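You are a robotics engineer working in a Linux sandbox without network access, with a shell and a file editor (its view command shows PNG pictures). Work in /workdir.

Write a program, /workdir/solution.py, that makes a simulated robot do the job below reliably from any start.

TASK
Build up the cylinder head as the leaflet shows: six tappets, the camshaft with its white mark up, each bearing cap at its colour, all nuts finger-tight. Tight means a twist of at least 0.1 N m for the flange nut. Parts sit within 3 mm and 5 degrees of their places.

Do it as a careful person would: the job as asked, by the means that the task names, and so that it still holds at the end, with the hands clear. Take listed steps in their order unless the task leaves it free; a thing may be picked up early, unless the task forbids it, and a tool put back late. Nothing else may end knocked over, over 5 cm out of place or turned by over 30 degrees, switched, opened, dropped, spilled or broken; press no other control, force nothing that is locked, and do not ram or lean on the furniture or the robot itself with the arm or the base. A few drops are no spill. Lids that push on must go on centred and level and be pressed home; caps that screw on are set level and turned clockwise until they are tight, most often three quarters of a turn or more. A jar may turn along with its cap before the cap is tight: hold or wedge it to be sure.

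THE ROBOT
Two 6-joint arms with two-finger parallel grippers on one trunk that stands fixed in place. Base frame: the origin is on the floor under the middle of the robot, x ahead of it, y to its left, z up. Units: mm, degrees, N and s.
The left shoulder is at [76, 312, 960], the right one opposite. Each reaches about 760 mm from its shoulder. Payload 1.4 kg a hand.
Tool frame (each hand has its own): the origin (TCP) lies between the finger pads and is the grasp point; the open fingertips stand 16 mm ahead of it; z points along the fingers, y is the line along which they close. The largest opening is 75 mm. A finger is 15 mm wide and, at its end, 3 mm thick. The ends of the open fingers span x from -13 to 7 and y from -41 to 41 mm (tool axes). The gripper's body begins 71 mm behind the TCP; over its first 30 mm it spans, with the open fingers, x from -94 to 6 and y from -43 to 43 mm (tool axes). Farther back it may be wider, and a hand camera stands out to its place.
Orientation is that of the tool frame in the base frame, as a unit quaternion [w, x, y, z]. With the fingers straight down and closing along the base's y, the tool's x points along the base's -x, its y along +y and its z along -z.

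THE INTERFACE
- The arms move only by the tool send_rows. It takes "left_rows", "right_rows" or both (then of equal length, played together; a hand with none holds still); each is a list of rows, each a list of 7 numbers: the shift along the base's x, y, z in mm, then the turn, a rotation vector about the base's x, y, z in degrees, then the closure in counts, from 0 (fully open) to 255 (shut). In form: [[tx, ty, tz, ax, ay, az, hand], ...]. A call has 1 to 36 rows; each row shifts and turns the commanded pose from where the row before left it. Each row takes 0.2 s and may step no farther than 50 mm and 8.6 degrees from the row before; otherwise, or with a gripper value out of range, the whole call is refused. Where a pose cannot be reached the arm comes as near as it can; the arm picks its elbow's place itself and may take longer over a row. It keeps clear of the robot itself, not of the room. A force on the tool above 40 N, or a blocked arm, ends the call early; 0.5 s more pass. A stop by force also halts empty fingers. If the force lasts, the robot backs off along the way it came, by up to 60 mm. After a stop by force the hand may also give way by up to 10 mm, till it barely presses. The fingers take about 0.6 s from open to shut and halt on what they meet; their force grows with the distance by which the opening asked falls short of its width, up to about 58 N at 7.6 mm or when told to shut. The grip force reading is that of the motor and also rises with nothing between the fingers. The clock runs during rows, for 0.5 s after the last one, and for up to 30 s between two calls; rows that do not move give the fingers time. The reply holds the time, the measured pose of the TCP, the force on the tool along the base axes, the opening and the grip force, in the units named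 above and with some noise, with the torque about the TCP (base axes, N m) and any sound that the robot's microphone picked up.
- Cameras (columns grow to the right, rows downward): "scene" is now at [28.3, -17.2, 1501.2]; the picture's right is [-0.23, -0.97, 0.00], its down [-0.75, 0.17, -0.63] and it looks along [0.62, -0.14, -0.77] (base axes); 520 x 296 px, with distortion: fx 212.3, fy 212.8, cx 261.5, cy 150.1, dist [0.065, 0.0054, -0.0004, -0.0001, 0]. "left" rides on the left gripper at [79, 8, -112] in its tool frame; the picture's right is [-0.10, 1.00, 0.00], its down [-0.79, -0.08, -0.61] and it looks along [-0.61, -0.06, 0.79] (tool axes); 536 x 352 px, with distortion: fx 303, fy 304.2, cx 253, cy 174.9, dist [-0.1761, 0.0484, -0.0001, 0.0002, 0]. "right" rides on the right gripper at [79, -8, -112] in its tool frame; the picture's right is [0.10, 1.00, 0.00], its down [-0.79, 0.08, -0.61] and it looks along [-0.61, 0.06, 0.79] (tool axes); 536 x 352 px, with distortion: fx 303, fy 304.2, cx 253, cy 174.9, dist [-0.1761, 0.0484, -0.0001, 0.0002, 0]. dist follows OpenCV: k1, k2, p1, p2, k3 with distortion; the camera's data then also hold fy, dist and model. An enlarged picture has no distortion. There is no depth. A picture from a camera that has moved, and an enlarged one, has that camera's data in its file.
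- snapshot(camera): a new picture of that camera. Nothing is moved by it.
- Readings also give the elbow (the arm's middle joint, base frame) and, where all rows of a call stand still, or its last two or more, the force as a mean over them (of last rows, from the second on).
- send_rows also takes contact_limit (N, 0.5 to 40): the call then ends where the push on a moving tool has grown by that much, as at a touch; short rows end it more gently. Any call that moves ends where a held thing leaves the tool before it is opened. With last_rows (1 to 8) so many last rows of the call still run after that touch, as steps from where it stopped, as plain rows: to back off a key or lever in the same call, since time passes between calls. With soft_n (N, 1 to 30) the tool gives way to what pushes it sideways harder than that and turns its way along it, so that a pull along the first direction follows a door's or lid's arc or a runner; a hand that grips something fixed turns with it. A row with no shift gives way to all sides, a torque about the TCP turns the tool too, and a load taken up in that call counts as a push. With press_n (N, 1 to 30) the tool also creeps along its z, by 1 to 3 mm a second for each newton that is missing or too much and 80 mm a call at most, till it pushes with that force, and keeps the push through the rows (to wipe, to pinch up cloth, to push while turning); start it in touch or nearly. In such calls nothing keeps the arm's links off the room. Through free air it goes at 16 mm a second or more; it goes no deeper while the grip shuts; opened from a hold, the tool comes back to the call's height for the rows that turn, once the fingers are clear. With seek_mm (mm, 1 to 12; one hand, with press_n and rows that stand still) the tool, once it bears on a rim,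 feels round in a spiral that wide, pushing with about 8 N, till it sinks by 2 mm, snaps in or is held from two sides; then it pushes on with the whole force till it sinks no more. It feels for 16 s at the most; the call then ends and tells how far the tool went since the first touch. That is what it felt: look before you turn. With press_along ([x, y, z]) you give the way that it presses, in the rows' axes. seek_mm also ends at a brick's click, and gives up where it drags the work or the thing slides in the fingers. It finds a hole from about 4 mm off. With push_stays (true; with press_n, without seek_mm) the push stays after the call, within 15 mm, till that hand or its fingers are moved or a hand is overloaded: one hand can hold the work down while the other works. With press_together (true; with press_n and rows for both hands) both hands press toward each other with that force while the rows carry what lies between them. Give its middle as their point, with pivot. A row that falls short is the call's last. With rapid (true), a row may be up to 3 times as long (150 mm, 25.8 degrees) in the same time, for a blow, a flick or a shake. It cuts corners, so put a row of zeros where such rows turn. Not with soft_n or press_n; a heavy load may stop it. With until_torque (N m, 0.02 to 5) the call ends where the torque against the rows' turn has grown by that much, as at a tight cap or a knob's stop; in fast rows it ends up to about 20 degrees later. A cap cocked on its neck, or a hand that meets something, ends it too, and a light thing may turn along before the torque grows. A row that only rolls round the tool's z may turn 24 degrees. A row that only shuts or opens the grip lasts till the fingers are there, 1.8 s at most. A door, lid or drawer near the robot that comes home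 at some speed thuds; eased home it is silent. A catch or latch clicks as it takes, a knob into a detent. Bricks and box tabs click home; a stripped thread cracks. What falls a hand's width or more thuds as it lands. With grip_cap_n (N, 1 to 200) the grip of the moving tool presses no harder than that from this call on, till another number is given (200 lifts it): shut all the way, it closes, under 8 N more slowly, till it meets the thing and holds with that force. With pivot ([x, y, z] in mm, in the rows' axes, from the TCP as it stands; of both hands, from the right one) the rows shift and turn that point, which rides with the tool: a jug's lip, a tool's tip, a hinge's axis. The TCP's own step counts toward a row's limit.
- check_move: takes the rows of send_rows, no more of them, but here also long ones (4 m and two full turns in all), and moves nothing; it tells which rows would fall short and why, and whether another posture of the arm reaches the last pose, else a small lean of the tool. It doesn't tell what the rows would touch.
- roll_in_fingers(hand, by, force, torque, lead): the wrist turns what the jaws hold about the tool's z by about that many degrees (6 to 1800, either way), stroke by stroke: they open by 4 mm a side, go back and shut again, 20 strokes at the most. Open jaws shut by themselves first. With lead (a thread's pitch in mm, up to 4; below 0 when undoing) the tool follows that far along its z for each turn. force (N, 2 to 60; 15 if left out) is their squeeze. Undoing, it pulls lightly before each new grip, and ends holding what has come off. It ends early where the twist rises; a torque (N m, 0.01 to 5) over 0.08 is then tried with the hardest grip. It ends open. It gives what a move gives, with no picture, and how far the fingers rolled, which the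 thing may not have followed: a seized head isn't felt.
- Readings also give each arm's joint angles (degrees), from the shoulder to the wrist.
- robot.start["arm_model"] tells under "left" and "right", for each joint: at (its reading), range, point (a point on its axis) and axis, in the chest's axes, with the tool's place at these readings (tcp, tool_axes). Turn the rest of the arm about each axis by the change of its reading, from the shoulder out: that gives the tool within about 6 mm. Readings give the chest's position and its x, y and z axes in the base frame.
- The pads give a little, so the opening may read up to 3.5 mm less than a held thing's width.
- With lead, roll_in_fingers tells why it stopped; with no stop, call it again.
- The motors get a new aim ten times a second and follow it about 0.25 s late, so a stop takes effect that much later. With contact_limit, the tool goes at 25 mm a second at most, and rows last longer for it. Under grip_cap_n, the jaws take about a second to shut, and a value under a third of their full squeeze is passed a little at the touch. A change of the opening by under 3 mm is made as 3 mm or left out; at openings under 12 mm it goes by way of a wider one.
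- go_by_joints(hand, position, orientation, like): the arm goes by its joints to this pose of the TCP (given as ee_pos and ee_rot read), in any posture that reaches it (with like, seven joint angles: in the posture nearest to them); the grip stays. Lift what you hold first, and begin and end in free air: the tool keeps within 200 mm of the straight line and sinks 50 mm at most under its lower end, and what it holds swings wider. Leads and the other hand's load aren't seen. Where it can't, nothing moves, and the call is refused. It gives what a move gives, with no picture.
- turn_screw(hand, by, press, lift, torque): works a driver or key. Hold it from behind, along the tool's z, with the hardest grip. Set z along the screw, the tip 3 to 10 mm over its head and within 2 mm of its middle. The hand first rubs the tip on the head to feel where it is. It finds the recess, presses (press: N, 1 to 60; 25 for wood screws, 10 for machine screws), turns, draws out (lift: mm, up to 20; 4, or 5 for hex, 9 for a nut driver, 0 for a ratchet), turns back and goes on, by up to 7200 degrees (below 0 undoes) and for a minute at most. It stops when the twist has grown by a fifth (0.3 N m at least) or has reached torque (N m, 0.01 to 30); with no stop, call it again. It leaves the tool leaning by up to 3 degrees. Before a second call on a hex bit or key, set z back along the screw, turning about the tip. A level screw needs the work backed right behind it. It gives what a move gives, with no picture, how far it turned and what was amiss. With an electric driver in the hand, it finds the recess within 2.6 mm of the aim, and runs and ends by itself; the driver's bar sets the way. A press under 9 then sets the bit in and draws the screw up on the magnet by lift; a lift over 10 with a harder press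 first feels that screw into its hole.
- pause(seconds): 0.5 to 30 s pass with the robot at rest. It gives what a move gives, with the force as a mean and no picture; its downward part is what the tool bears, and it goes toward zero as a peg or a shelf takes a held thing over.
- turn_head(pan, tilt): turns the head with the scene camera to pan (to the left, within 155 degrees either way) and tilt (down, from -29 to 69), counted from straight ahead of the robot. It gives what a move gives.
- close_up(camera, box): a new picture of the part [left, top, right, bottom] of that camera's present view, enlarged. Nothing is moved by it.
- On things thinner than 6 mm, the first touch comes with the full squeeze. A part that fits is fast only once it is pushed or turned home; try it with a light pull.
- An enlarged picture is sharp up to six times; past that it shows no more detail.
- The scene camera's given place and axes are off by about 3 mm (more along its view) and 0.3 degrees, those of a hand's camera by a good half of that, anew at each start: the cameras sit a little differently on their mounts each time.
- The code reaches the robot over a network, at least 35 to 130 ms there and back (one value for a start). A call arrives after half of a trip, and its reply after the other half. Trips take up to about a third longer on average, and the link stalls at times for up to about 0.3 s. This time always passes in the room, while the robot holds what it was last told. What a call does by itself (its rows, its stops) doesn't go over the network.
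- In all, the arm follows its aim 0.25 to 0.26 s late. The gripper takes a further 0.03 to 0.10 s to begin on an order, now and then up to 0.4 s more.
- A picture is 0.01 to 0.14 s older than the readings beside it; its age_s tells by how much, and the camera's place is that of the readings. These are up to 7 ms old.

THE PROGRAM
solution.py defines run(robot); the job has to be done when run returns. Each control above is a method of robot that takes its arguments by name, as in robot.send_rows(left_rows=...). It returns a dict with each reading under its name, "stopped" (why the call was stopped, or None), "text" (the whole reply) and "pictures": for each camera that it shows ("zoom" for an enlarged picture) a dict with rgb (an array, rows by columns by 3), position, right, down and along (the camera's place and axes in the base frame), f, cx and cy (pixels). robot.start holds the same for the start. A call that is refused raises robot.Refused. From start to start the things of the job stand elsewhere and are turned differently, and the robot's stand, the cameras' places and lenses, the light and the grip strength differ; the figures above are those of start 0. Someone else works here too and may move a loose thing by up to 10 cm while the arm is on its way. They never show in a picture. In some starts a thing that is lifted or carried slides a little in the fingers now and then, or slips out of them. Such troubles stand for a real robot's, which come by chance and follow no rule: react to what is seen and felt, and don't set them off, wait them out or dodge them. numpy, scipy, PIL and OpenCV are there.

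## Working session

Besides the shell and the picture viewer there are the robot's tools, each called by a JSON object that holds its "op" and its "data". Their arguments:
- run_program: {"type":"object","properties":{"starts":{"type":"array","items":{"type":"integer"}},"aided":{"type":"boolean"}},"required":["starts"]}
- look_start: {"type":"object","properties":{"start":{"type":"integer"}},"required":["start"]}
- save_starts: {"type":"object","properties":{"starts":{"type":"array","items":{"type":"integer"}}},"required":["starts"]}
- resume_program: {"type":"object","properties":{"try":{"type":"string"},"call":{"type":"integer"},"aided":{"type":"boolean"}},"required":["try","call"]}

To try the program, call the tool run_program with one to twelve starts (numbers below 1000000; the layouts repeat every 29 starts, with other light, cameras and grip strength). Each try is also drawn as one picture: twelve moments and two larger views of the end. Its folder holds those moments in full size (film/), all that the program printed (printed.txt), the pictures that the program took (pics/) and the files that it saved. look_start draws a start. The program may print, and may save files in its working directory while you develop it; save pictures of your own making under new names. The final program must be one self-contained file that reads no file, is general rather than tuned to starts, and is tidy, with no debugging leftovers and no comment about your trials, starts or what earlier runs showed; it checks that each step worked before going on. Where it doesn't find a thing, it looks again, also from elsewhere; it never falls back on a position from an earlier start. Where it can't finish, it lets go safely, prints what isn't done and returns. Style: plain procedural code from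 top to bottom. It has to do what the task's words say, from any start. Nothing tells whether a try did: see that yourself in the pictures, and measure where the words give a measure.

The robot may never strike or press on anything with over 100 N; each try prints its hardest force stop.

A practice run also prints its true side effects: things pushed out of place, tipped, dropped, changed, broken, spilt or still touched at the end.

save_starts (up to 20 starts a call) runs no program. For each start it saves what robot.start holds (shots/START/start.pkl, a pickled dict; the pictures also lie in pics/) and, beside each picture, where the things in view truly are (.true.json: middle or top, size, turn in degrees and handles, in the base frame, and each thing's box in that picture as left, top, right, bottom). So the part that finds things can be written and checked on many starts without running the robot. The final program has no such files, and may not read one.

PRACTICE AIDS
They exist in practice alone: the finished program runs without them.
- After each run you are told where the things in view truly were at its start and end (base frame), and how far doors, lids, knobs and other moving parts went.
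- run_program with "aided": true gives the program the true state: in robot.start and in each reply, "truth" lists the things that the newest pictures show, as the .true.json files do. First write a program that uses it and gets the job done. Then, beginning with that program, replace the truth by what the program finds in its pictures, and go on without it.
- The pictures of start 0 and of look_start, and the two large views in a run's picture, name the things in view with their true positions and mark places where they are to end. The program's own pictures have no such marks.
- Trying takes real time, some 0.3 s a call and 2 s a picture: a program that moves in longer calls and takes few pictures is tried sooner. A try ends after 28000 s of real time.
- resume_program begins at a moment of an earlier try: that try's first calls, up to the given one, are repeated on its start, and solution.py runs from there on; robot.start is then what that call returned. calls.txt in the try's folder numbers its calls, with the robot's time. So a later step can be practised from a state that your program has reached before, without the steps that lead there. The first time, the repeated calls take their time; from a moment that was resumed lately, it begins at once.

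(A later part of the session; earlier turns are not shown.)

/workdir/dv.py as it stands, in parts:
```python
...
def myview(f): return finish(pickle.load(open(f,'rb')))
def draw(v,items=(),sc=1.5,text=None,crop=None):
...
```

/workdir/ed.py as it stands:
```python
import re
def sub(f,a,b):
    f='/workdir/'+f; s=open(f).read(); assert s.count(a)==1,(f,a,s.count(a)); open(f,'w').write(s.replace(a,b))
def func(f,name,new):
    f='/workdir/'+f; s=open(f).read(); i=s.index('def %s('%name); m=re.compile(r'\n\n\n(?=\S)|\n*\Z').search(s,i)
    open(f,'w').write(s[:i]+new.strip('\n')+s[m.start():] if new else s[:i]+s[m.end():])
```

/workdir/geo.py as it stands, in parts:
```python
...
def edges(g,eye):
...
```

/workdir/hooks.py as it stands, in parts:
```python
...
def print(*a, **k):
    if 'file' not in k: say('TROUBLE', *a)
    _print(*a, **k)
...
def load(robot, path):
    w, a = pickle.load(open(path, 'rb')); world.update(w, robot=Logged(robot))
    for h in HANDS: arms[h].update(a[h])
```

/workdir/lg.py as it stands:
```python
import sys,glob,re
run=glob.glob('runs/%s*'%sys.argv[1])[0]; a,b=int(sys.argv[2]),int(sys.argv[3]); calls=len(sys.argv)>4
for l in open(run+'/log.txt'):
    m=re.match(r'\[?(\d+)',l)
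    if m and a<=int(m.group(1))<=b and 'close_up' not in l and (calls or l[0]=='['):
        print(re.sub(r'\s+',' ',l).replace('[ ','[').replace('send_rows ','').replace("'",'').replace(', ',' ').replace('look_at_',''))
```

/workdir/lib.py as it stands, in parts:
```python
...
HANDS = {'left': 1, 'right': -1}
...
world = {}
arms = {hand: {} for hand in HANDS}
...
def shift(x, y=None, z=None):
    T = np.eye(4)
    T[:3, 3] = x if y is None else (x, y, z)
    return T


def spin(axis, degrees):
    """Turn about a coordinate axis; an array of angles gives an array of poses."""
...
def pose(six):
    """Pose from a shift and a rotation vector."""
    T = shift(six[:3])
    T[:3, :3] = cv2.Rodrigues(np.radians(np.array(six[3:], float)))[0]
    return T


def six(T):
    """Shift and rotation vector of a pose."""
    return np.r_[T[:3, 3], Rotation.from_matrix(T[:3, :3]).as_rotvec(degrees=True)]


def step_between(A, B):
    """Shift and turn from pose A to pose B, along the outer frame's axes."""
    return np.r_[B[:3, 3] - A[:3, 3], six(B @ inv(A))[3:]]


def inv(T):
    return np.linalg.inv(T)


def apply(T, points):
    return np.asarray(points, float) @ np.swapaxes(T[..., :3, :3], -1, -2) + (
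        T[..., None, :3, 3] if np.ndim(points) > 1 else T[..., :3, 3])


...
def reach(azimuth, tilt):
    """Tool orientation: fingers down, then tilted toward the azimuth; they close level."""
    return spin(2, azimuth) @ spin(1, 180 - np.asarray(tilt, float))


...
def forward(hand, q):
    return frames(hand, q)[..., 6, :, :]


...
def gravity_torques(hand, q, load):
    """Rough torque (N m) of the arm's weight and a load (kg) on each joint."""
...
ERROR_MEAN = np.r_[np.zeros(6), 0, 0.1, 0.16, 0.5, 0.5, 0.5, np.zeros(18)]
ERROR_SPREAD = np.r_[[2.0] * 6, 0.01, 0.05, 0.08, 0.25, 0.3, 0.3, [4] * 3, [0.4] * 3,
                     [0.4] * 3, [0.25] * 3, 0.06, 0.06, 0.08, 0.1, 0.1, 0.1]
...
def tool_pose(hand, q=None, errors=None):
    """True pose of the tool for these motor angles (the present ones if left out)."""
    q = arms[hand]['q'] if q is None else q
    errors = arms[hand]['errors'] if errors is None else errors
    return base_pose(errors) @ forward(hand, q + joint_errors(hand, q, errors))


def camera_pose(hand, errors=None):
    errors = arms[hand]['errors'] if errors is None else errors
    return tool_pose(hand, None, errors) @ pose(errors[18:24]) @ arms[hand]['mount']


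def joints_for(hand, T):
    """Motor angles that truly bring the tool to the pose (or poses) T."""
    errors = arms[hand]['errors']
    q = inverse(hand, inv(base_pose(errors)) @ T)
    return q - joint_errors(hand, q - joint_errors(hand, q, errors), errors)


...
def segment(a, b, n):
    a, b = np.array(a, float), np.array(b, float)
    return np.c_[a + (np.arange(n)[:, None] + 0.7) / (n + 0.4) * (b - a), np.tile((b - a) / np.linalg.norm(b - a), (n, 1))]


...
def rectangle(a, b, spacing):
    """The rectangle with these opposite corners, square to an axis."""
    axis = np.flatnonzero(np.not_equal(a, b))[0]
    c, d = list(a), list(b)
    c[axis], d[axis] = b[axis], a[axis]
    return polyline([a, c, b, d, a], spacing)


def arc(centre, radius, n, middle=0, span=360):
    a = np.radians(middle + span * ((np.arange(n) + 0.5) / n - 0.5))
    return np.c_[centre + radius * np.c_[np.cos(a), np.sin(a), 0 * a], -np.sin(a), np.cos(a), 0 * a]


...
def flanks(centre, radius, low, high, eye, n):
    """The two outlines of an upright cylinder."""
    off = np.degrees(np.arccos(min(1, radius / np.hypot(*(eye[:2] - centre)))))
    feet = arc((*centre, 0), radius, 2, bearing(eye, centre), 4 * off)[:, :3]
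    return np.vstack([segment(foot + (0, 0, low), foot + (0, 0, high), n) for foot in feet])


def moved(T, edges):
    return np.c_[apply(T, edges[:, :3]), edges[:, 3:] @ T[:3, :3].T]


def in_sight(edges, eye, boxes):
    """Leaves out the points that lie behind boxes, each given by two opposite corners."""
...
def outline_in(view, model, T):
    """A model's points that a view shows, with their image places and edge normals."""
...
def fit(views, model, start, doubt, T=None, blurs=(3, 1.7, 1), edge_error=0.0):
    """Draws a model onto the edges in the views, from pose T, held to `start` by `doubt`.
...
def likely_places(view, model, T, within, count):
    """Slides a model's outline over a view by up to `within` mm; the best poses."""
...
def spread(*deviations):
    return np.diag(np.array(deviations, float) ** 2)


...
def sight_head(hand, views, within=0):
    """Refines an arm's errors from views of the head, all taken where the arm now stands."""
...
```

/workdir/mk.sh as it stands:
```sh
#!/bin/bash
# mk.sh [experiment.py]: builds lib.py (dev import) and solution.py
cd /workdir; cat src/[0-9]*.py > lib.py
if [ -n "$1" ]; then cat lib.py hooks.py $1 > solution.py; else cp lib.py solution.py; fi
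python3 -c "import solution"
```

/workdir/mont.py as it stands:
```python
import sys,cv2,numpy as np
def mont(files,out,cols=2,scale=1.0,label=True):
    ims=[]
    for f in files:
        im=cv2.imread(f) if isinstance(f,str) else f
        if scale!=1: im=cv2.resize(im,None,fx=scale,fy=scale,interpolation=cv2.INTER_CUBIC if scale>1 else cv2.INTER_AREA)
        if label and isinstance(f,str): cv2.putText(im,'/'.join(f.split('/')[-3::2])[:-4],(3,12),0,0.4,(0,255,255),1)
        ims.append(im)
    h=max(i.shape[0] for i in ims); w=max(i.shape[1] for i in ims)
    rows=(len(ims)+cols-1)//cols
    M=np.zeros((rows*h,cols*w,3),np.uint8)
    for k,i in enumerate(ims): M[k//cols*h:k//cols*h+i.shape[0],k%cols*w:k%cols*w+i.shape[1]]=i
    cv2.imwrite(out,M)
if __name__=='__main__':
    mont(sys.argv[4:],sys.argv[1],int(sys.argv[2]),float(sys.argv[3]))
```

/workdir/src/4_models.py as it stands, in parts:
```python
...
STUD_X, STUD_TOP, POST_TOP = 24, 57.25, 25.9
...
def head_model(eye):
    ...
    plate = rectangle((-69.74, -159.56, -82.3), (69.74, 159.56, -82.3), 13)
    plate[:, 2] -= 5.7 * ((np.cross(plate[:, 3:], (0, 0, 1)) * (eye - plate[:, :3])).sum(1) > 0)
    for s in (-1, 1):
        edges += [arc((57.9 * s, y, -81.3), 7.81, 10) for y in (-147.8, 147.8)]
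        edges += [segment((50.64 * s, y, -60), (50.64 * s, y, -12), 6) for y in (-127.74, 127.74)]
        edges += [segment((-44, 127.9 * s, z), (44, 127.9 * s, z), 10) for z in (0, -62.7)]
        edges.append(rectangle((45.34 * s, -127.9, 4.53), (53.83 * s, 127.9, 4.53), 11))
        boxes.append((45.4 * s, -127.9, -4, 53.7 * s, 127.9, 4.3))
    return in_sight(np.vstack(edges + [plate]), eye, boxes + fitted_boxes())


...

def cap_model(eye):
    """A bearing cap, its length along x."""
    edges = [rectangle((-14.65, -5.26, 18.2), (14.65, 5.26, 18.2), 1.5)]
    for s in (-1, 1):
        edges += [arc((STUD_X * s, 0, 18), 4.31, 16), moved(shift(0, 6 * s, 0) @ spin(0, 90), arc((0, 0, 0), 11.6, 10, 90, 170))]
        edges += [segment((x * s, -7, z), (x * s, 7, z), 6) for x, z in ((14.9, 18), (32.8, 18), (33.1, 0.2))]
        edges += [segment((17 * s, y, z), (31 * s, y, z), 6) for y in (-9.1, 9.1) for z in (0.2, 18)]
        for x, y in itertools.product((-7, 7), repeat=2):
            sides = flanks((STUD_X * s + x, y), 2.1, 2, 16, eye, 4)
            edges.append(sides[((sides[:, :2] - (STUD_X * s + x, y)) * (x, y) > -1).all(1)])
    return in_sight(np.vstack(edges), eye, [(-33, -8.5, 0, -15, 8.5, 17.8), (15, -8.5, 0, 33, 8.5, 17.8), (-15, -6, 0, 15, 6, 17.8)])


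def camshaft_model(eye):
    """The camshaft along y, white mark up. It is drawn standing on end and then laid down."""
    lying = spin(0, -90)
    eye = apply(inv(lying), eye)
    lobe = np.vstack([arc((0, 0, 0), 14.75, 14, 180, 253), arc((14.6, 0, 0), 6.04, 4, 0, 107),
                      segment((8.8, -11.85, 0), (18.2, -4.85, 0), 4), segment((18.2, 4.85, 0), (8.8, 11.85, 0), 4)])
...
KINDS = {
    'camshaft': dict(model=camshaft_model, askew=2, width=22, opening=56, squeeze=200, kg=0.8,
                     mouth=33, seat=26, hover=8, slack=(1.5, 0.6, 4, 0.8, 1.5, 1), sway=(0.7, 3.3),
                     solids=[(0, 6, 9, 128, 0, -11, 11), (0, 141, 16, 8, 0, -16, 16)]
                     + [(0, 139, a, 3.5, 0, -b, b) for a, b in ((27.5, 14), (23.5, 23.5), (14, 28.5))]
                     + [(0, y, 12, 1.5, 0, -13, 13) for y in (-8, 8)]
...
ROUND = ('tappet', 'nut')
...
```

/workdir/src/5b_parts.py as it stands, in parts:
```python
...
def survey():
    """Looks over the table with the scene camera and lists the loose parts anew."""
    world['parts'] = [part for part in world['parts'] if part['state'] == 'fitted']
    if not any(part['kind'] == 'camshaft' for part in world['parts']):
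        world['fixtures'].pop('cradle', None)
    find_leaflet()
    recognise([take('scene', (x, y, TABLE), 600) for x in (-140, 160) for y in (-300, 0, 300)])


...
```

View /workdir/tmp/a.png

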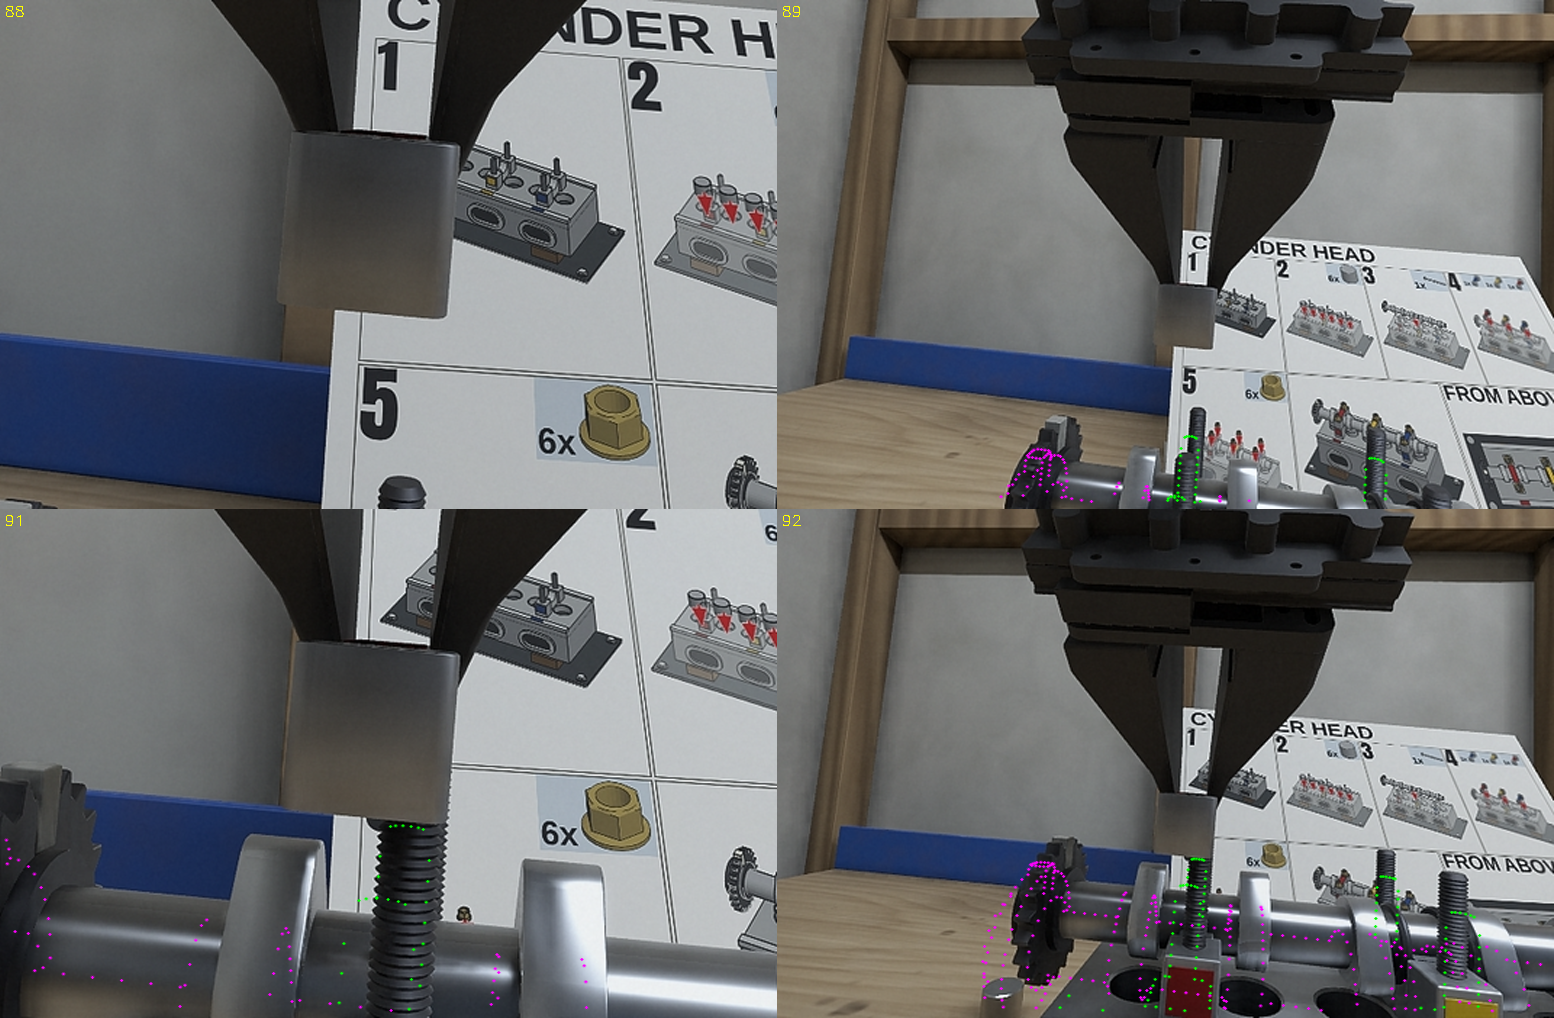

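```bash
cd /workdir && cat > tmp/e.py <<'E'
from ed import *
f='src/4_models.py'
sub(f,"""    return in_sight(np.vstack(edges + [plate]), eye, boxes + fitted_boxes())
""","""    edges = [in_sight(np.vstack(edges + [plate]), eye, boxes + fitted_boxes())]
    for part in fitted():
        if part['kind'] not in ROUND:
            own = moved(part['pose'], KINDS[part['kind']]['model'](apply(inv(part['pose']), eye)))
            edges.append(in_sight(own[::3], eye, boxes + fitted_boxes(part)))
    return np.vstack(edges)
""")
func(f,'fitted_boxes','''
def fitted():
    return [part for part in world['parts'] if part['state'] == 'fitted']


def fitted_boxes(without=None):
    """Boxes round the parts that already sit on the head."""
    return [(*(part['pose'][:3, 3] + (x - a - r, y - b - r, bottom)), *(part['pose'][:3, 3] + (x + a + r, y + b + r, top)))
            for part in fitted() if part is not without for x, y, a, b, r, bottom, top in KINDS[part['kind']]['solids']]
''')
sub('src/5b_parts.py',"""[part for part in world['parts'] if part['state'] == 'fitted']
""","""fitted()
""")
E
./py tmp/e.py; ./mk.sh; cat > tmp/b.py <<'E'
from dv import *
R='runs/027_start6/'
w,a=pickle.load(open(sorted(glob.glob(R+'states/*'))[-1],'rb')); world.update(w)
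for h in HANDS: arms[h].update(a[h])
ims=[]
for n in (89,92,116):
    v=myview(R+'my/%04d.pkl'%n); h='right'; arms[h].update(q=v['q'],errors=a[h]['errors'],doubt=a[h]['doubt']); v['pose']=camera_pose(h); T0=tool_pose(h)
    camera=camera_pose(h); J = np.array([six(camera @ inv(camera_pose(h, arms[h]['errors'] + d))) for d in 0.01 * np.eye(30)]).T / 0.01
    print(np.sqrt(np.diag(J@arms[h]['doubt']@J.T)))
    s=sight_head(h,[v],18); print(n,s,step_between(T0,tool_pose(h)))
    if n<100: ims.append(draw(v,[(head_model,np.eye(4))],1.45,n))
H=inv(pose([-4.85,0.33,21.99,-2.1,123.87,1.42]))
for n in (85,88,91,97,102,107,111,133):
    v=myview(R+'my/%04d.pkl'%n); v['barred']*=0; out=[]
    for d in (-3,0,3):
        T,c,s=fit([v],cap_model,v['tool']@H,spread(6,3,3,2,2,2),v['tool']@shift(d*np.array([-.61,0,.79]))@H,blurs=(5,3,2,1.3,1)); out+=[round(s,2),(inv(v['tool'])@T)[:3,3]]
    print(n,*out,six(inv(v['tool']@H)@T)[3:])
    if n in (85,88): ims.append(draw(v,[(cap_model,T)],2.4,n,(777,510)))
mont(ims,'tmp/a.png',2)
E
./py tmp/b.py
```

```text
[1.29 1.63 1.53 0.35 0.25 0.24]
89 0.5147331086085267 [-5.16  2.42 -7.29 -0.18  0.77  0.84]
[1.31 1.47 1.56 0.36 0.25 0.24]
92 0.6311326030655542 [ -6.55   1.86 -10.85  -0.05   0.68   0.84]
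[1.36 1.5  1.55 0.37 0.25 0.25]
116 0.37631902311562637 [0. 0. 0. 0. 0. 0.]
85 0.65 [17.45 -0.45 13.4 ] 0.65 [17.44 -0.45 13.41] 0.65 [17.44 -0.45 13.41] [0.08 0.03 0.  ]
88 0.68 [18.75 -0.44 11.18] 0.68 [18.75 -0.44 11.19] 0.68 [18.75 -0.44 11.18] [-0.43  0.54 -0.16]
91 0.71 [18.93 -0.17 11.05] 0.71 [18.91 -0.18 11.08] 0.72 [18.92 -0.17 11.05] [-0.19  0.5   0.09]
97 0.68 [17.35 -0.22 13.74] 0.68 [17.36 -0.22 13.74] 0.68 [17.34 -0.23 13.77] [-0.28  0.04  0.07]
102 0.72 [17.72 -0.18 13.8 ] 0.72 [17.72 -0.19 13.8 ] 0.71 [17.71 -0.2  13.83] [-0.3   0.7   0.08]
107 0.71 [18.37 -0.1  11.92] 0.7 [17.31 -0.18 13.81] 0.71 [17.3  -0.18 13.82] [-0.25  0.11  0.11]
111 0.72 [17.13 -0.33 13.58] 0.72 [17.14 -0.34 13.57] 0.72 [17.13 -0.34 13.58] [-1.07  0.37  0.14]
133 0.52 [15.33 -0.6  13.99] 0.52 [15.33 -0.6  13.96] 0.52 [15.33 -0.6  13.98] [-1.55 -0.61  0.19]
```

View /workdir/tmp/a.png

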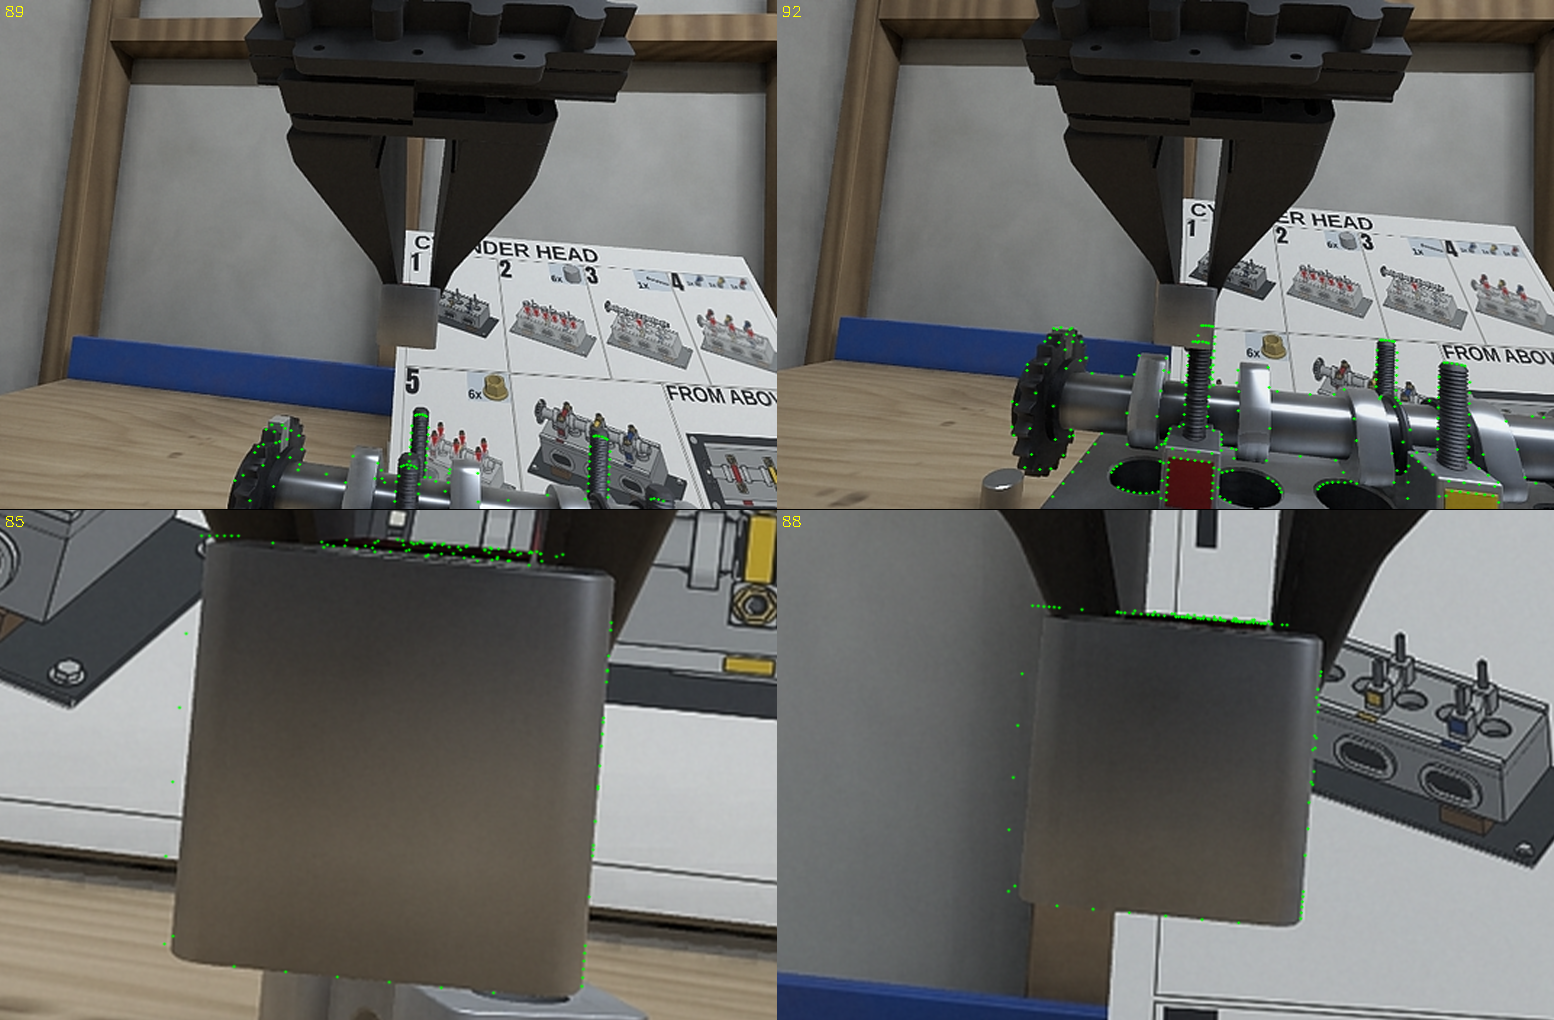

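```bash
cd /workdir && cat > tmp/e.py <<'E'
from ed import *
f='src/4_models.py'
func(f,'cap_model','''
def cap_model(eye):
    """A bearing cap, its length along x."""
    from_above = eye[2] - 18 > 0.17 * np.hypot(*eye[:2])
    edges = [rectangle((-14.65, -5.26, 18.2), (14.65, 5.26, 18.2), 1.5)] * int(from_above)
    for s in (-1, 1):
        edges.append(moved(shift(0, 6 * s, 0) @ spin(0, 90), arc((0, 0, 0), 11.6, 10, 90, 170)))
        if from_above:
            edges += [arc((STUD_X * s, 0, 18), 4.31, 16), segment((14.9 * s, -7, 18), (14.9 * s, 7, 18), 6)]
        if from_above or s * eye[0] > 0:
            edges += [segment((x * s, -7, z), (x * s, 7, z), 10) for x, z in ((32.8, 18), (33.1, 0.2))]
        edges += [segment((17 * s, y, z), (31 * s, y, z), 6) for y in (-9.1, 9.1) for z in (0.2, 18)]
        for x, y in itertools.product((-7, 7), repeat=2):
            sides = flanks((STUD_X * s + x, y), 2.1, 2, 16, eye, 4 if from_above else 14)
            edges.append(sides[((sides[:, :2] - (STUD_X * s + x, y)) * (x, y) > -1).all(1)])
    return in_sight(np.vstack(edges), eye, [(-33, -9.3, 0, -15, 9.3, 17.8), (15, -9.3, 0, 33, 9.3, 17.8), (-15, -6, 0, 15, 6, 17.8)]
                    if not from_above else [(-33, -8.5, 0, -15, 8.5, 17.8), (15, -8.5, 0, 33, 8.5, 17.8), (-15, -6, 0, 15, 6, 17.8)])
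''')
sub(f,"""[(-33, -9.3, 0, -15, 9.3, 17.8), (15, -9.3, 0, 33, 9.3, 17.8), (-15, -6, 0, 15, 6, 17.8)]
                    if not from_above else [(-33, -8.5, 0, -15, 8.5, 17.8), (15, -8.5, 0, 33, 8.5, 17.8), (-15, -6, 0, 15, 6, 17.8)])""","""[(-33, -9.3, 0, -15, 9.3, 18), (15, -9.3, 0, 33, 9.3, 18), (-15, -6, 0, 15, 6, 18)])""")
E
./py tmp/e.py; ./mk.sh; cat > tmp/b.py <<'E'
from dv import *
R='runs/027_start6/'
w,a=pickle.load(open(sorted(glob.glob(R+'states/*'))[-1],'rb')); world.update(w)
for h in HANDS: arms[h].update(a[h])
ims=[]
H=inv(pose([-4.85,0.33,21.99,-2.1,123.87,1.42]))
for n in (85,88,91,97,102,107,111,133):
    v=myview(R+'my/%04d.pkl'%n); v['barred']*=0; out=[]
    for d in (-3,0,3):
        T,c,s=fit([v],cap_model,v['tool']@H,spread(6,3,3,2,2,2),v['tool']@shift(d*np.array([-.61,0,.79]))@H,blurs=(5,3,2,1.3,1)); out+=[round(s,2),(inv(v['tool'])@T)[:3,3]]
    print(n,*out,six(inv(v['tool']@H)@T)[3:],np.sqrt(np.diag(c)))
    if n in (85,88): ims.append(draw(v,[(cap_model,T)],2.,n,(650,440)))
mont(ims,'tmp/a.png',2)
h='right'; print(a[h]['errors']); print(np.sqrt(np.diag(a[h]['doubt']))); print(a['left']['errors'])
v=myview(R+'my/0092.pkl'); arms[h].update(q=v['q'],errors=a[h]['errors'],doubt=a[h]['doubt']); v['pose']=camera_pose(h); sight_head(h,[v],18); print(v['q']); print(arms[h]['errors'])
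E
./py tmp/b.py; head -12 runs/027_start6/say.txt | cut -c1-200
```

```text
85 0.72 [16.21 -0.58 16.43] 0.72 [16.19 -0.58 16.41] 0.72 [16.19 -0.58 16.42] [0.03 1.21 0.01] [0.26 0.03 0.23 0.18 0.42 0.04]
88 0.6 [18.28 -0.48 14.87] 0.6 [18.28 -0.48 14.87] 0.6 [18.29 -0.48 14.86] [0.37 2.57 0.01] [0.43 0.05 0.31 0.27 0.59 0.07]
91 0.74 [18.04 -0.28 14.71] 0.74 [18.03 -0.28 14.71] 0.74 [18.04 -0.28 14.72] [-0.    1.88  0.12] [0.34 0.05 0.3  0.25 0.56 0.06]
97 0.71 [15.81 -0.28 16.42] 0.71 [15.79 -0.29 16.43] 0.71 [15.81 -0.28 16.42] [ 0.13 -0.5   0.11] [0.4  0.05 0.33 0.26 0.66 0.06]
102 0.72 [15.97 -0.24 16.37] 0.71 [15.98 -0.24 16.37] 0.71 [15.97 -0.24 16.36] [ 0.26 -0.24  0.13] [0.4  0.05 0.34 0.27 0.67 0.06]
107 0.72 [15.92 -0.25 16.39] 0.72 [15.9  -0.25 16.41] 0.72 [15.92 -0.25 16.4 ] [ 0.06 -0.22  0.13] [0.39 0.05 0.32 0.26 0.64 0.06]
111 0.69 [15.97 -0.26 15.57] 0.73 [15.95 -0.34 15.64] 0.73 [15.93 -0.34 15.63] [-0.37  0.09  0.2 ] [0.35 0.05 0.3  0.27 0.56 0.06]
133 0.43 [15.35 -1.07 14.63] 0.43 [15.36 -1.06 14.62] 0.43 [15.38 -1.08 14.63] [-0.63  0.04 -0.87] [0.34 0.08 0.15 0.31 0.28 0.12]
[-0.46 -1.61  1.88 -4.01 -1.26  2.11 -0.   -0.17  0.27  0.64  0.56  0.5  -3.89 10.95 -8.75 -0.12 -0.23 -0.1   0.29  0.38 -0.03  0.69  0.01 -0.08 -0.   -0.   -0.   -0.    0.   -0.  ]
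[0.5  0.76 0.75 0.64 0.44 0.44 0.01 0.04 0.08 0.24 0.3  0.3  2.56 3.3  3.43 0.37 0.39 0.36 0.39 0.39 0.4  0.21 0.19 0.25 0.06 0.06 0.08 0.1  0.1  0.1 ]
[-2.3  -0.23 -0.26  2.08 -3.29 -4.25 -0.    0.06  0.05  0.22  0.59  0.42  4.3  -3.73 -0.88  0.37 -0.13 -0.18  0.72 -0.16 -0.02  0.15 -0.23  0.11  0.   -0.   -0.    0.   -0.    0.  ]
[ 43.19  59.33  45.83  28.72 123.25  23.51]
[ 0.81 -1.11  0.86 -5.31 -1.7   3.54 -0.   -0.08  0.41  0.96  0.61  0.5  -2.14 -1.75 -3.7  -1.06 -0.52 -0.12  0.75  0.09 -0.68  0.76 -0.22  0.03  0.08  0.16  0.19  0.09 -0.03  0.11]
[6] find_head [576.66   5.16 830.39   0.06  -0.2    0.29]
[13] recognise {'camshaft': [[-217, -164]], 'cap': [[-61, -255], [43, -226], [171, -396]], 'tappet': [[103, 215], [-67, 209], [-125, 193], [-23, 309], [-13, 229], [13, 379]], 'nut': [[-49, 354], [-118
[14] find_fingers True [  77.99    7.72 -112.83  -28.59  -31.29   91.78]
[21] find_fingers True [  79.41   -6.11 -114.31  -30.59  -27.69   81.14]
[26] STEP camshaft (0, 0) 31.6
[27] route ===== camshaft [-217. -164.] -> [0. 0.] left az -102 tilt 20 via None
[30] look_at 0.59 [-217.43 -167.89  -49.69   -0.71   -0.01   -4.69]
[33] look_at 0.58 [-218.22 -168.63  -49.87   -0.83   -0.05   -4.65]
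[34] nudge [ 0.    0.    0.    0.53 -0.58  0.  ] [ 0.   -0.05 -0.01  0.46 -0.81  0.  ]
[35] nudge [-0.1   0.    0.    0.17  0.    0.  ] [-0.42 -0.05  0.01  0.44  0.    0.  ]
[36] nudge [ 0.    0.    0.   -0.15 -1.16 -1.03] [ 0.    0.02  0.02 -0.09 -0.89 -1.29]
[37] nudge [ 0.    0.    0.    0.   -0.37 -0.35] [ 0.    0.   -0.02 -0.02 -0.3  -0.4 ]
```

View /workdir/tmp/a.png

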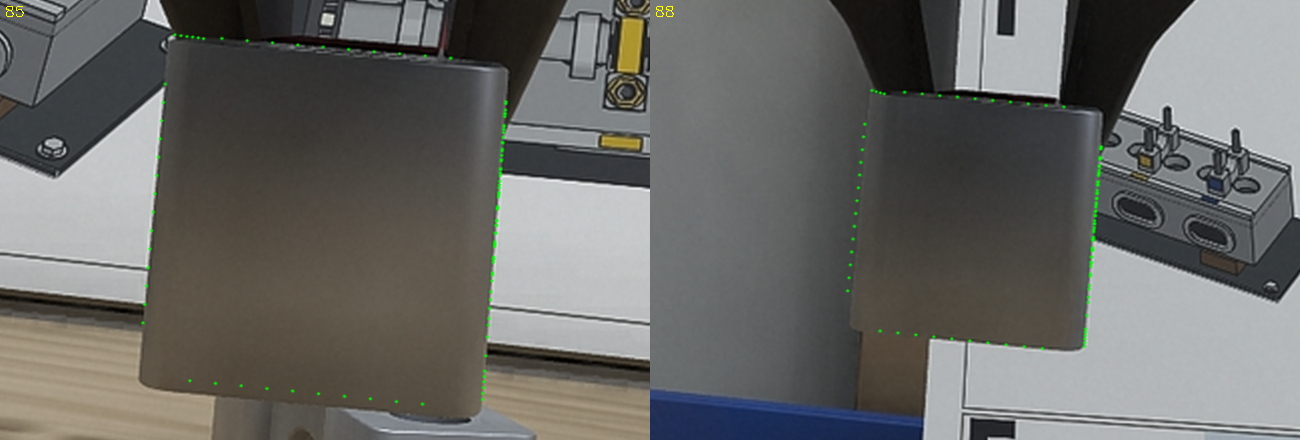

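```bash
cd /workdir && cat > tmp/b.py <<'E'
from dv import *
R='runs/027_start6/'
w,a=pickle.load(open(sorted(glob.glob(R+'states/*'))[0],'rb')); world.update(w)
ims=[]
for h in HANDS: arms[h].update(a[h]); arms[h].update(errors=ERROR_MEAN.copy(),doubt=np.diag(ERROR_SPREAD**2)); seen=0
k={}
for f in sorted(glob.glob(R+'my/00[12]*')):
    v=myview(f); h=v['camera']
    if h=='scene' or v['f']>300 or v['n']>26: continue
    arms[h]['q']=v['q']; v['pose']=camera_pose(h); T0=tool_pose(h); s=sight_head(h,[v],10 if h in k else 45); k[h]=1
    print(v['n'],h,v['q'],round(s,2),step_between(T0,tool_pose(h)),arms[h]['errors'][:18]); ims.append(draw(v,[(head_model,np.eye(4))],1.4,v['n']))
mont(ims,'tmp/a.png',2)
E
./py tmp/b.py
```

```text
16 left [27.97 38.29 60.89 54.11 91.49  2.31] 0.68 [ 5.75  7.61  8.35 -0.88  0.51 -3.44] [-1.45 -0.28 -0.93  1.3  -2.87 -3.93 -0.    0.1   0.15  0.51  0.5   0.5   3.6   1.49  2.13 -0.    0.02 -0.11]
18 left [ 26.38  50.38  45.99  60.6   79.24 -27.78] 0.65 [ 2.    1.66  0.61 -0.36 -0.35  0.31] [-2.9   0.59 -0.68 -0.35 -5.17 -4.67  0.    0.11  0.16  0.53  1.03  0.5  -2.59 -5.69  3.3   1.57 -0.6   0.21]
23 right [28.22 38.67 61.18 53.49 90.87  1.9 ] 0.72 [ 0.1  15.75 18.88  3.67 -3.95 -2.15] [ 1.3  -1.92 -0.06 -2.9   0.37  3.43 -0.    0.09  0.16  0.47  0.5   0.5  -4.89 -0.13 -2.73  0.16 -0.04 -0.21]
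25 right [ 24.17  62.01  26.71  74.01  76.22 -35.4 ] 0.65 [ 9.27  0.5  13.38  2.09 -1.76  0.04] [ -2.44  -1.11   4.77  -5.97  -3.5    0.89  -0.    -0.36   0.36   0.68   0.95   0.5   -5.83  24.1  -12.82  -1.18  -0.64  -0.12]
```

View /workdir/tmp/a.png

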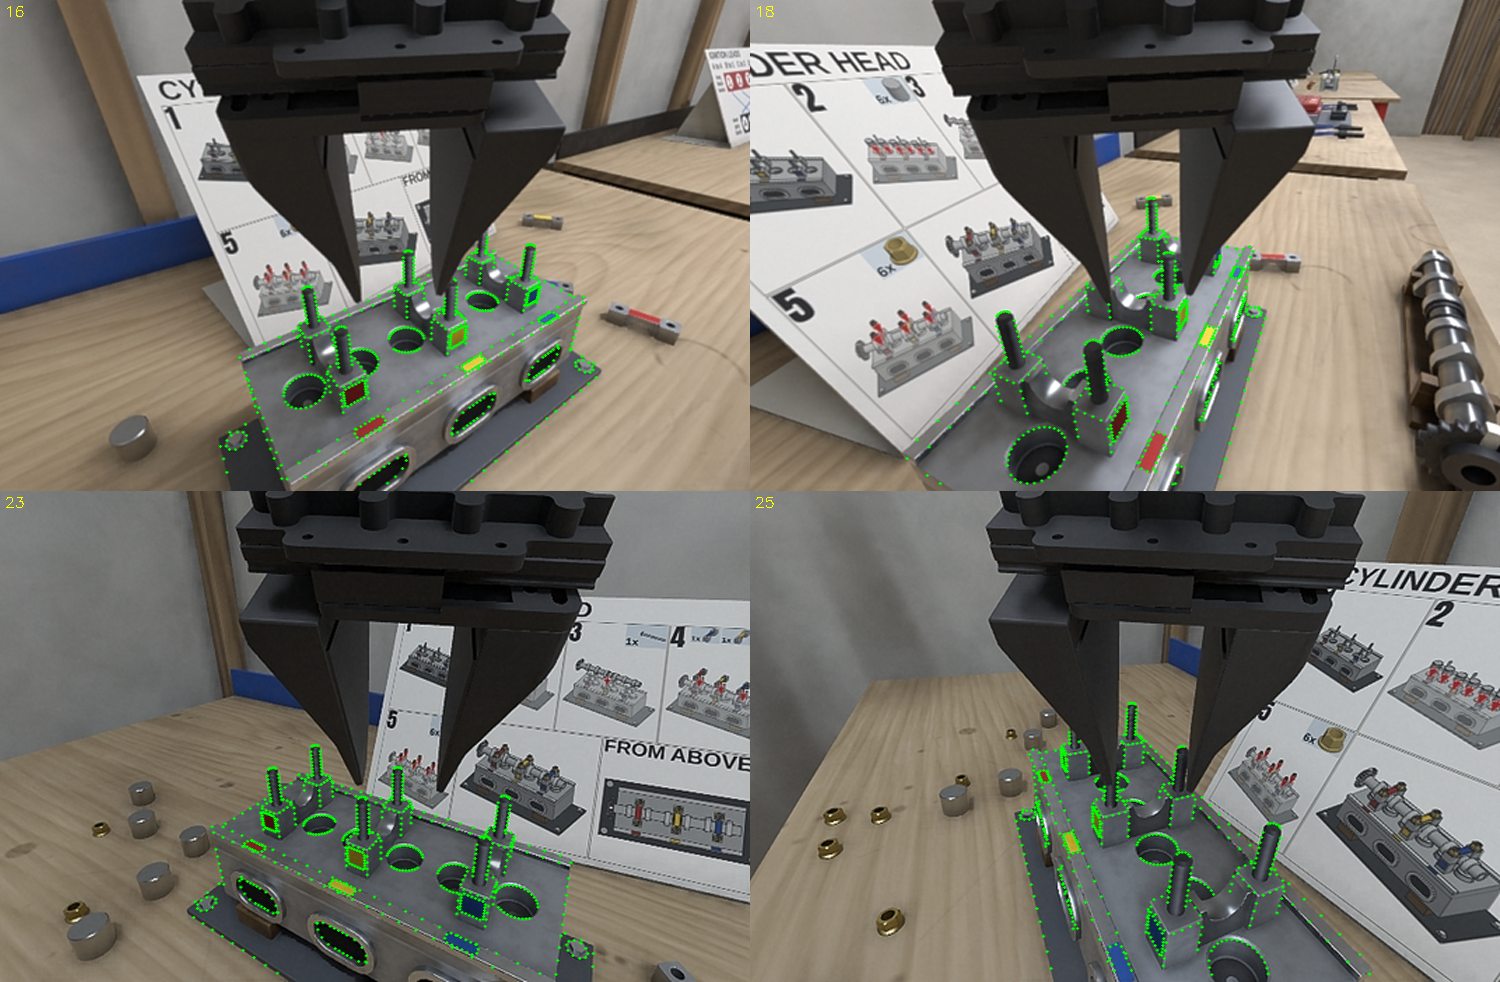

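```bash
cd /workdir && cat > tmp/b.py <<'E'
from dv import *
for R in ('027_start6','027_start3','026_start2','026_start11'):
    rows={h:[] for h in HANDS}
    for f in sorted(glob.glob('runs/%s/my/*'%R)):
        v=pickle.load(open(f,'rb')); h=v['camera']
        if h=='scene': continue
        rows[h].append((v['n'],inv(forward(h,v['q']))@v['read'],v['tag'],v['q']))
    for h,r in rows.items():
        M=pose(np.median([six(m[1]) for m in r],0)); D=np.array([step_between(M,m[1]) for m in r]); d=np.linalg.norm(D[:,:3],axis=1)
        print(R,h,len(r),np.percentile(d,(50,90,99)),[(r[k][0],D[k].round(1).tolist()) for k in np.argsort(-d)[:3]])
E
./py tmp/b.py; ./py lg.py 027_start6 14 26 c | cut -c1-170
```

```text
027_start6 left 141 [0.91 1.54 1.79] [(61, [0.2, 1.6, -1.1, -0.3, -0.1, 0.0]), (820, [0.2, 1.8, 0.1, 0.1, -0.0, -0.0]), (528, [-0.3, 1.7, -0.3, 0.1, -0.1, 0.1])]
027_start6 right 137 [1.52 2.5  2.85] [(206, [-1.9, -1.7, -1.4, 0.1, 0.2, -0.2]), (303, [-1.7, -1.9, -1.2, 0.1, 0.1, -0.3]), (694, [-1.6, -1.9, -1.3, 0.2, 0.1, -0.3])]
027_start3 left 3 [1.09 1.42 1.49] [(16, [-0.6, -1.4, 0.0, -0.2, -0.1, -0.0]), (18, [0.0, 1.0, -0.5, -0.0, -0.0, 0.1]), (14, [0.0, 0.0, 0.0, 0.0, -0.0, -0.1])]
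027_start3 right 32 [1.33 2.09 3.46] [(53, [3.3, 1.2, 1.4, -0.5, 0.3, 0.1]), (52, [2.6, 0.4, 0.7, -0.3, 0.1, 0.0]), (47, [-0.9, -0.3, -1.9, 0.3, -0.2, -0.1])]
026_start2 left 121 [0.92 1.5  1.79] [(563, [-1.2, 0.9, 1.1, -0.2, -0.2, -0.2]), (483, [0.8, 1.5, 0.5, -0.1, 0.2, -0.0]), (391, [0.1, 1.7, 0.6, -0.0, -0.1, 0.1])]
026_start2 right 70 [0.89 1.79 2.24] [(314, [-0.7, 1.5, 1.7, -0.2, -0.0, -0.2]), (121, [-1.4, -0.5, 1.6, -0.1, -0.3, -0.3]), (535, [-1.1, 1.6, 0.5, -0.2, -0.1, -0.0])]
026_start11 left 47 [0.72 2.   2.2 ] [(253, [-0.5, -2.1, 0.4, 0.3, -0.2, 0.0]), (32, [-1.5, -0.2, 1.6, 0.1, -0.1, 0.4]), (31, [-1.4, -0.4, 1.5, 0.2, -0.1, 0.3])]
026_start11 right 171 [1.02 1.56 2.3 ] [(71, [-2.4, -1.4, -0.3, 0.0, 0.2, -0.3]), (517, [-0.6, -2.3, 0.7, 0.1, -0.1, 0.2]), (49, [-2.2, -0.4, 0.3, 0.1, -0.0, -0.3])]
[14] find_fingers True [77.99 7.72 -112.83 -28.59 -31.29 91.78] 
15 {left_rows: 17} t 12.3 ([505.6 65.0 953.0] [-4.9 4.0 -1.7] [0.01 0.07 -0.03] 30.4 0.2) [] 
17 {left_rows: 6} t 15.1 ([532.3 54.7 923.6] [-6.3 2.7 -1.9] [-0.01 -0.05 0.09] 30.4 0.0) [] 
19 {left_rows: 1} t 16.3 ([531.8 54.9 942.2] [-8.1 3.9 -1.9] [-0.04 -0.04 -0.01] 30.4 0.0) [] 
20 {left_rows: 17} t 20.2 ([227.1 495.7 1022.4] [3.9 1.7 1.8] [0.01 0.0 0.01] 30.4 0.1) [] 
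[21] find_fingers True [79.41 -6.11 -114.31 -30.59 -27.69 81.14] 
22 {right_rows: 17} t 24.3 ([505.1 -61.2 948.8] [-4.8 -2.7 -1.4] [-0.02 0.09 0.04] 30.4 0.0) [] 
24 {right_rows: 6} t 27.1 ([541.8 -68.7 908.0] [3.8 1.4 0.7] [-0.06 0.01 -0.05] 30.4 0.1) [] 
26 {right_rows: 17} t 31.6 ([227.8 -500.6 1023.2] [2.1 -2.5 2.2] [0.0 -0.03 -0.03] 30.4 0.0) [] 
[26] STEP camshaft (0 0) 31.6 
```

```bash
cd /workdir && cat > tmp/b.py <<'E'
from dv import *
R='runs/027_start6/'
S=sorted(glob.glob(R+'states/*')); w,a=pickle.load(open(S[-1],'rb')); P=w['parts']; world.update(w)
for h in HANDS: arms[h].update(a[h])
done=[]
for f in sorted(glob.glob(R+'my/0[0-3]*')):
    v=myview(f); h=v['camera']
    if h=='scene' or v['f']>300: continue
    if any(h==g and np.abs(q-v['q']).max()<6 for g,q in done): continue
    world['parts']=P if v['n']>66 else []
    arms[h].update(q=v['q'],load=0); v['pose']=camera_pose(h); C=v['pose']; best=(0,)
    if len(outline_in(v,head_model,np.eye(4))[0])<150: continue
    for rx in (-2,0,2):
      for ry in (-2,0,2):
        T0=C@shift(0,0,220)@pose([0,0,0,rx,ry,0])@shift(0,0,-220)@inv(C)
        for T in likely_places(v,head_model,T0,25,1):
            T,_,s=fit([v],head_model,np.eye(4),spread(30,30,30,5,5,5),T,(5,3,2,1.5,1,1)); best=max(best,(s,T),key=lambda b:b[0])
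    if best[0]<.5: continue
    done.append((h,v['q'])); tool=inv(world['base'])@inv(best[1])@C@inv(arms[h]['mount'])
    D=step_between(forward(h,v['q']),tool); Rz=spin(2,HANDS[h]*v['q'][0])[:3,:3]
    print(v['n'],h[0],v['q'].round(),'%.2f'%best[0],'radial frame',Rz@D[:3],Rz@D[3:],'tau',gravity_torques(h,v['q'],0)[1:5])
E
./py tmp/b.py
```

```text
16 l [28. 38. 61. 54. 91.  2.] 0.68 radial frame [-3.66  9.44 -5.87] [-1.    2.44 -3.56] tau [10.61  5.64  0.7  -0.01]
18 l [ 26.  50.  46.  61.  79. -28.] 0.67 radial frame [-2.55 12.55 -4.55] [-1.09  1.7  -2.85] tau [11.7   5.52  0.61  0.08]
23 r [28. 39. 61. 53. 91.  2.] 0.72 radial frame [ 1.99 13.93  4.5 ] [ 1.43 -3.04 -2.17] tau [10.66  5.64  0.7  -0.01]
25 r [ 24.  62.  27.  74.  76. -35.] 0.68 radial frame [ 8.23  9.88 17.05] [ 0.96 -4.98 -2.27] tau [12.32  5.23  0.45  0.1 ]
48 l [ 29.  50.  58.  42.  83. -60.] 0.54 radial frame [ -2.62  13.94 -11.4 ] [-0.68  2.88 -3.3 ] tau [11.87  5.76  0.82  0.03]
92 r [ 43.  59.  46.  29. 123.  24.] 0.64 radial frame [ 3.44 16.06  5.72] [ 1.74 -4.35 -0.71] tau [12.95  6.05  1.1  -0.2 ]
176 l [  5.  50.  64.  39.  61. -45.] 0.67 radial frame [ 0.65  7.25 -0.8 ] [-1.45  0.56 -2.86] tau [11.71  5.55  0.68  0.22]
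180 r [  0.  55.  66.  42.  57. -56.] 0.62 radial frame [-2.14  8.17  6.61] [ 0.76 -1.18 -1.82] tau [11.74  5.16  0.43  0.26]
185 l [ 9. 34. 87. 38. 90. -3.] 0.65 radial frame [-1.37  9.07 -2.46] [-1.7   2.07 -2.91] tau [ 9.76  5.3   0.57 -0.  ]
192 r [11. 30. 98. 26. 95.  7.] 0.69 radial frame [2.75 7.64 5.5 ] [ 1.7  -3.55 -2.43] tau [ 9.22  5.2   0.69 -0.04]
197 l [26. 43. 75. 61. 73. 88.] 0.69 radial frame [-3.3   9.68  1.17] [-2.72  0.89 -2.16] tau [10.31  4.79  0.01  0.2 ]
241 r [10. 41. 76. 47. 93.  7.] 0.72 radial frame [3.32 7.78 3.3 ] [ 1.25 -3.32 -2.7 ] tau [10.5   5.26  0.43 -0.03]
289 r [  7.  40.  76.  48.  87. -10.] 0.69 radial frame [2.28 7.67 3.35] [ 1.23 -3.01 -2.69] tau [10.45  5.26  0.42  0.02]
```

```bash
cd /workdir && ls runs/027_start6/pics | head -40 | tr '\n' ' '; cat > tmp/b.py <<'E'
from dv import *
R='runs/027_start6/'
for n in (16,18,23,25,92):
    v=pickle.load(open(R+'my/%04d.pkl'%n,'rb')); h=v['camera']; M=inv(forward(h,v['q']))@v['read']
    j=glob.glob(R+'pics/%03d*.json'%n); print(n,six(M),j and json.load(open(j[0])).get('age_s'))
w,a=pickle.load(open(sorted(glob.glob(R+'states/*'))[0],'rb')); world.update(w)
h='right'; arms[h].update(a[h]); arms[h].update(errors=ERROR_MEAN.copy(),doubt=np.diag(ERROR_SPREAD**2))
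v=myview(R+'my/0023.pkl'); arms[h]['q']=v['q']; v['pose']=camera_pose(h); sight_head(h,[v],45)
q=joints_for(h,shift(-40,-60,90)@reach(60,25)); print(q,myview(R+'my/0025.pkl')['q'],forward(h,q)[:3,3])
E
./py tmp/b.py; grep -E "^2[2-6] " runs/027_start6/log.txt | cut -c1-300; sed -n 22,27p runs/027_start6/calls.txt
```

```text
000_left.json 000_left.png 000_right.json 000_right.png 000_scene.json 000_scene.png 004_zoom.json 004_zoom.png 005_zoom.json 005_zoom.png 006_zoom.json 006_zoom.png 007_zoom.json 007_zoom.png 008_zoom.json 008_zoom.png 009_zoom.json 009_zoom.png 010_zoom.json 010_zoom.png 011_zoom.json 011_zoom.png 012_zoom.json 012_zoom.png 013_zoom.json 013_zoom.png 014_zoom.json 014_zoom.png 017_zoom.json 017_zoom.png 020_zoom.json 020_zoom.png 024_zoom.json 024_zoom.png 026_zoom.json 026_zoom.png 029_zoom.json 029_zoom.png 031_zoom.json 031_zoom.png 16 [  79.5     6.53 -112.3   -28.49  -31.28   91.84] []
18 [  79.94    8.95 -112.42  -28.39  -31.43   91.81] []
23 [  78.47   -5.94 -111.39  -30.65  -27.87   81.19] []
25 [  79.37   -9.06 -111.5   -30.86  -27.59   80.91] []
92 [  79.57   -5.6  -112.47  -30.68  -27.82   81.2 ] []
[ 24.03  59.4   29.89  72.51  75.64 -36.06] [ 24.17  62.01  26.71  74.01  76.22 -35.4 ] [540.36 -68.17 916.82]
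22 send_rows {'right_rows': 17} t 24.3 ([505.1, -61.2, 948.8], [-4.8, -2.7, -1.4], [-0.02, 0.09, 0.04], 30.4, 0.0) []
23 close_up {'camera': 'right', 'box': [0, 0, 536, 352]} t None 
24 send_rows {'right_rows': 6} t 27.1 ([541.8, -68.7, 908.0], [3.8, 1.4, 0.7], [-0.06, 0.01, -0.05], 30.4, 0.1) []
25 close_up {'camera': 'right', 'box': [0, 0, 536, 352]} t None 
26 send_rows {'right_rows': 17} t 31.6 ([227.8, -500.6, 1023.2], [2.1, -2.5, 2.2], [0.0, -0.03, -0.03], 30.4, 0.0) []
22 24.3 s send_rows
23 24.4 s close_up
24 27.1 s send_rows
25 27.4 s close_up
26 31.6 s send_rows
27 31.6 s close_up
```

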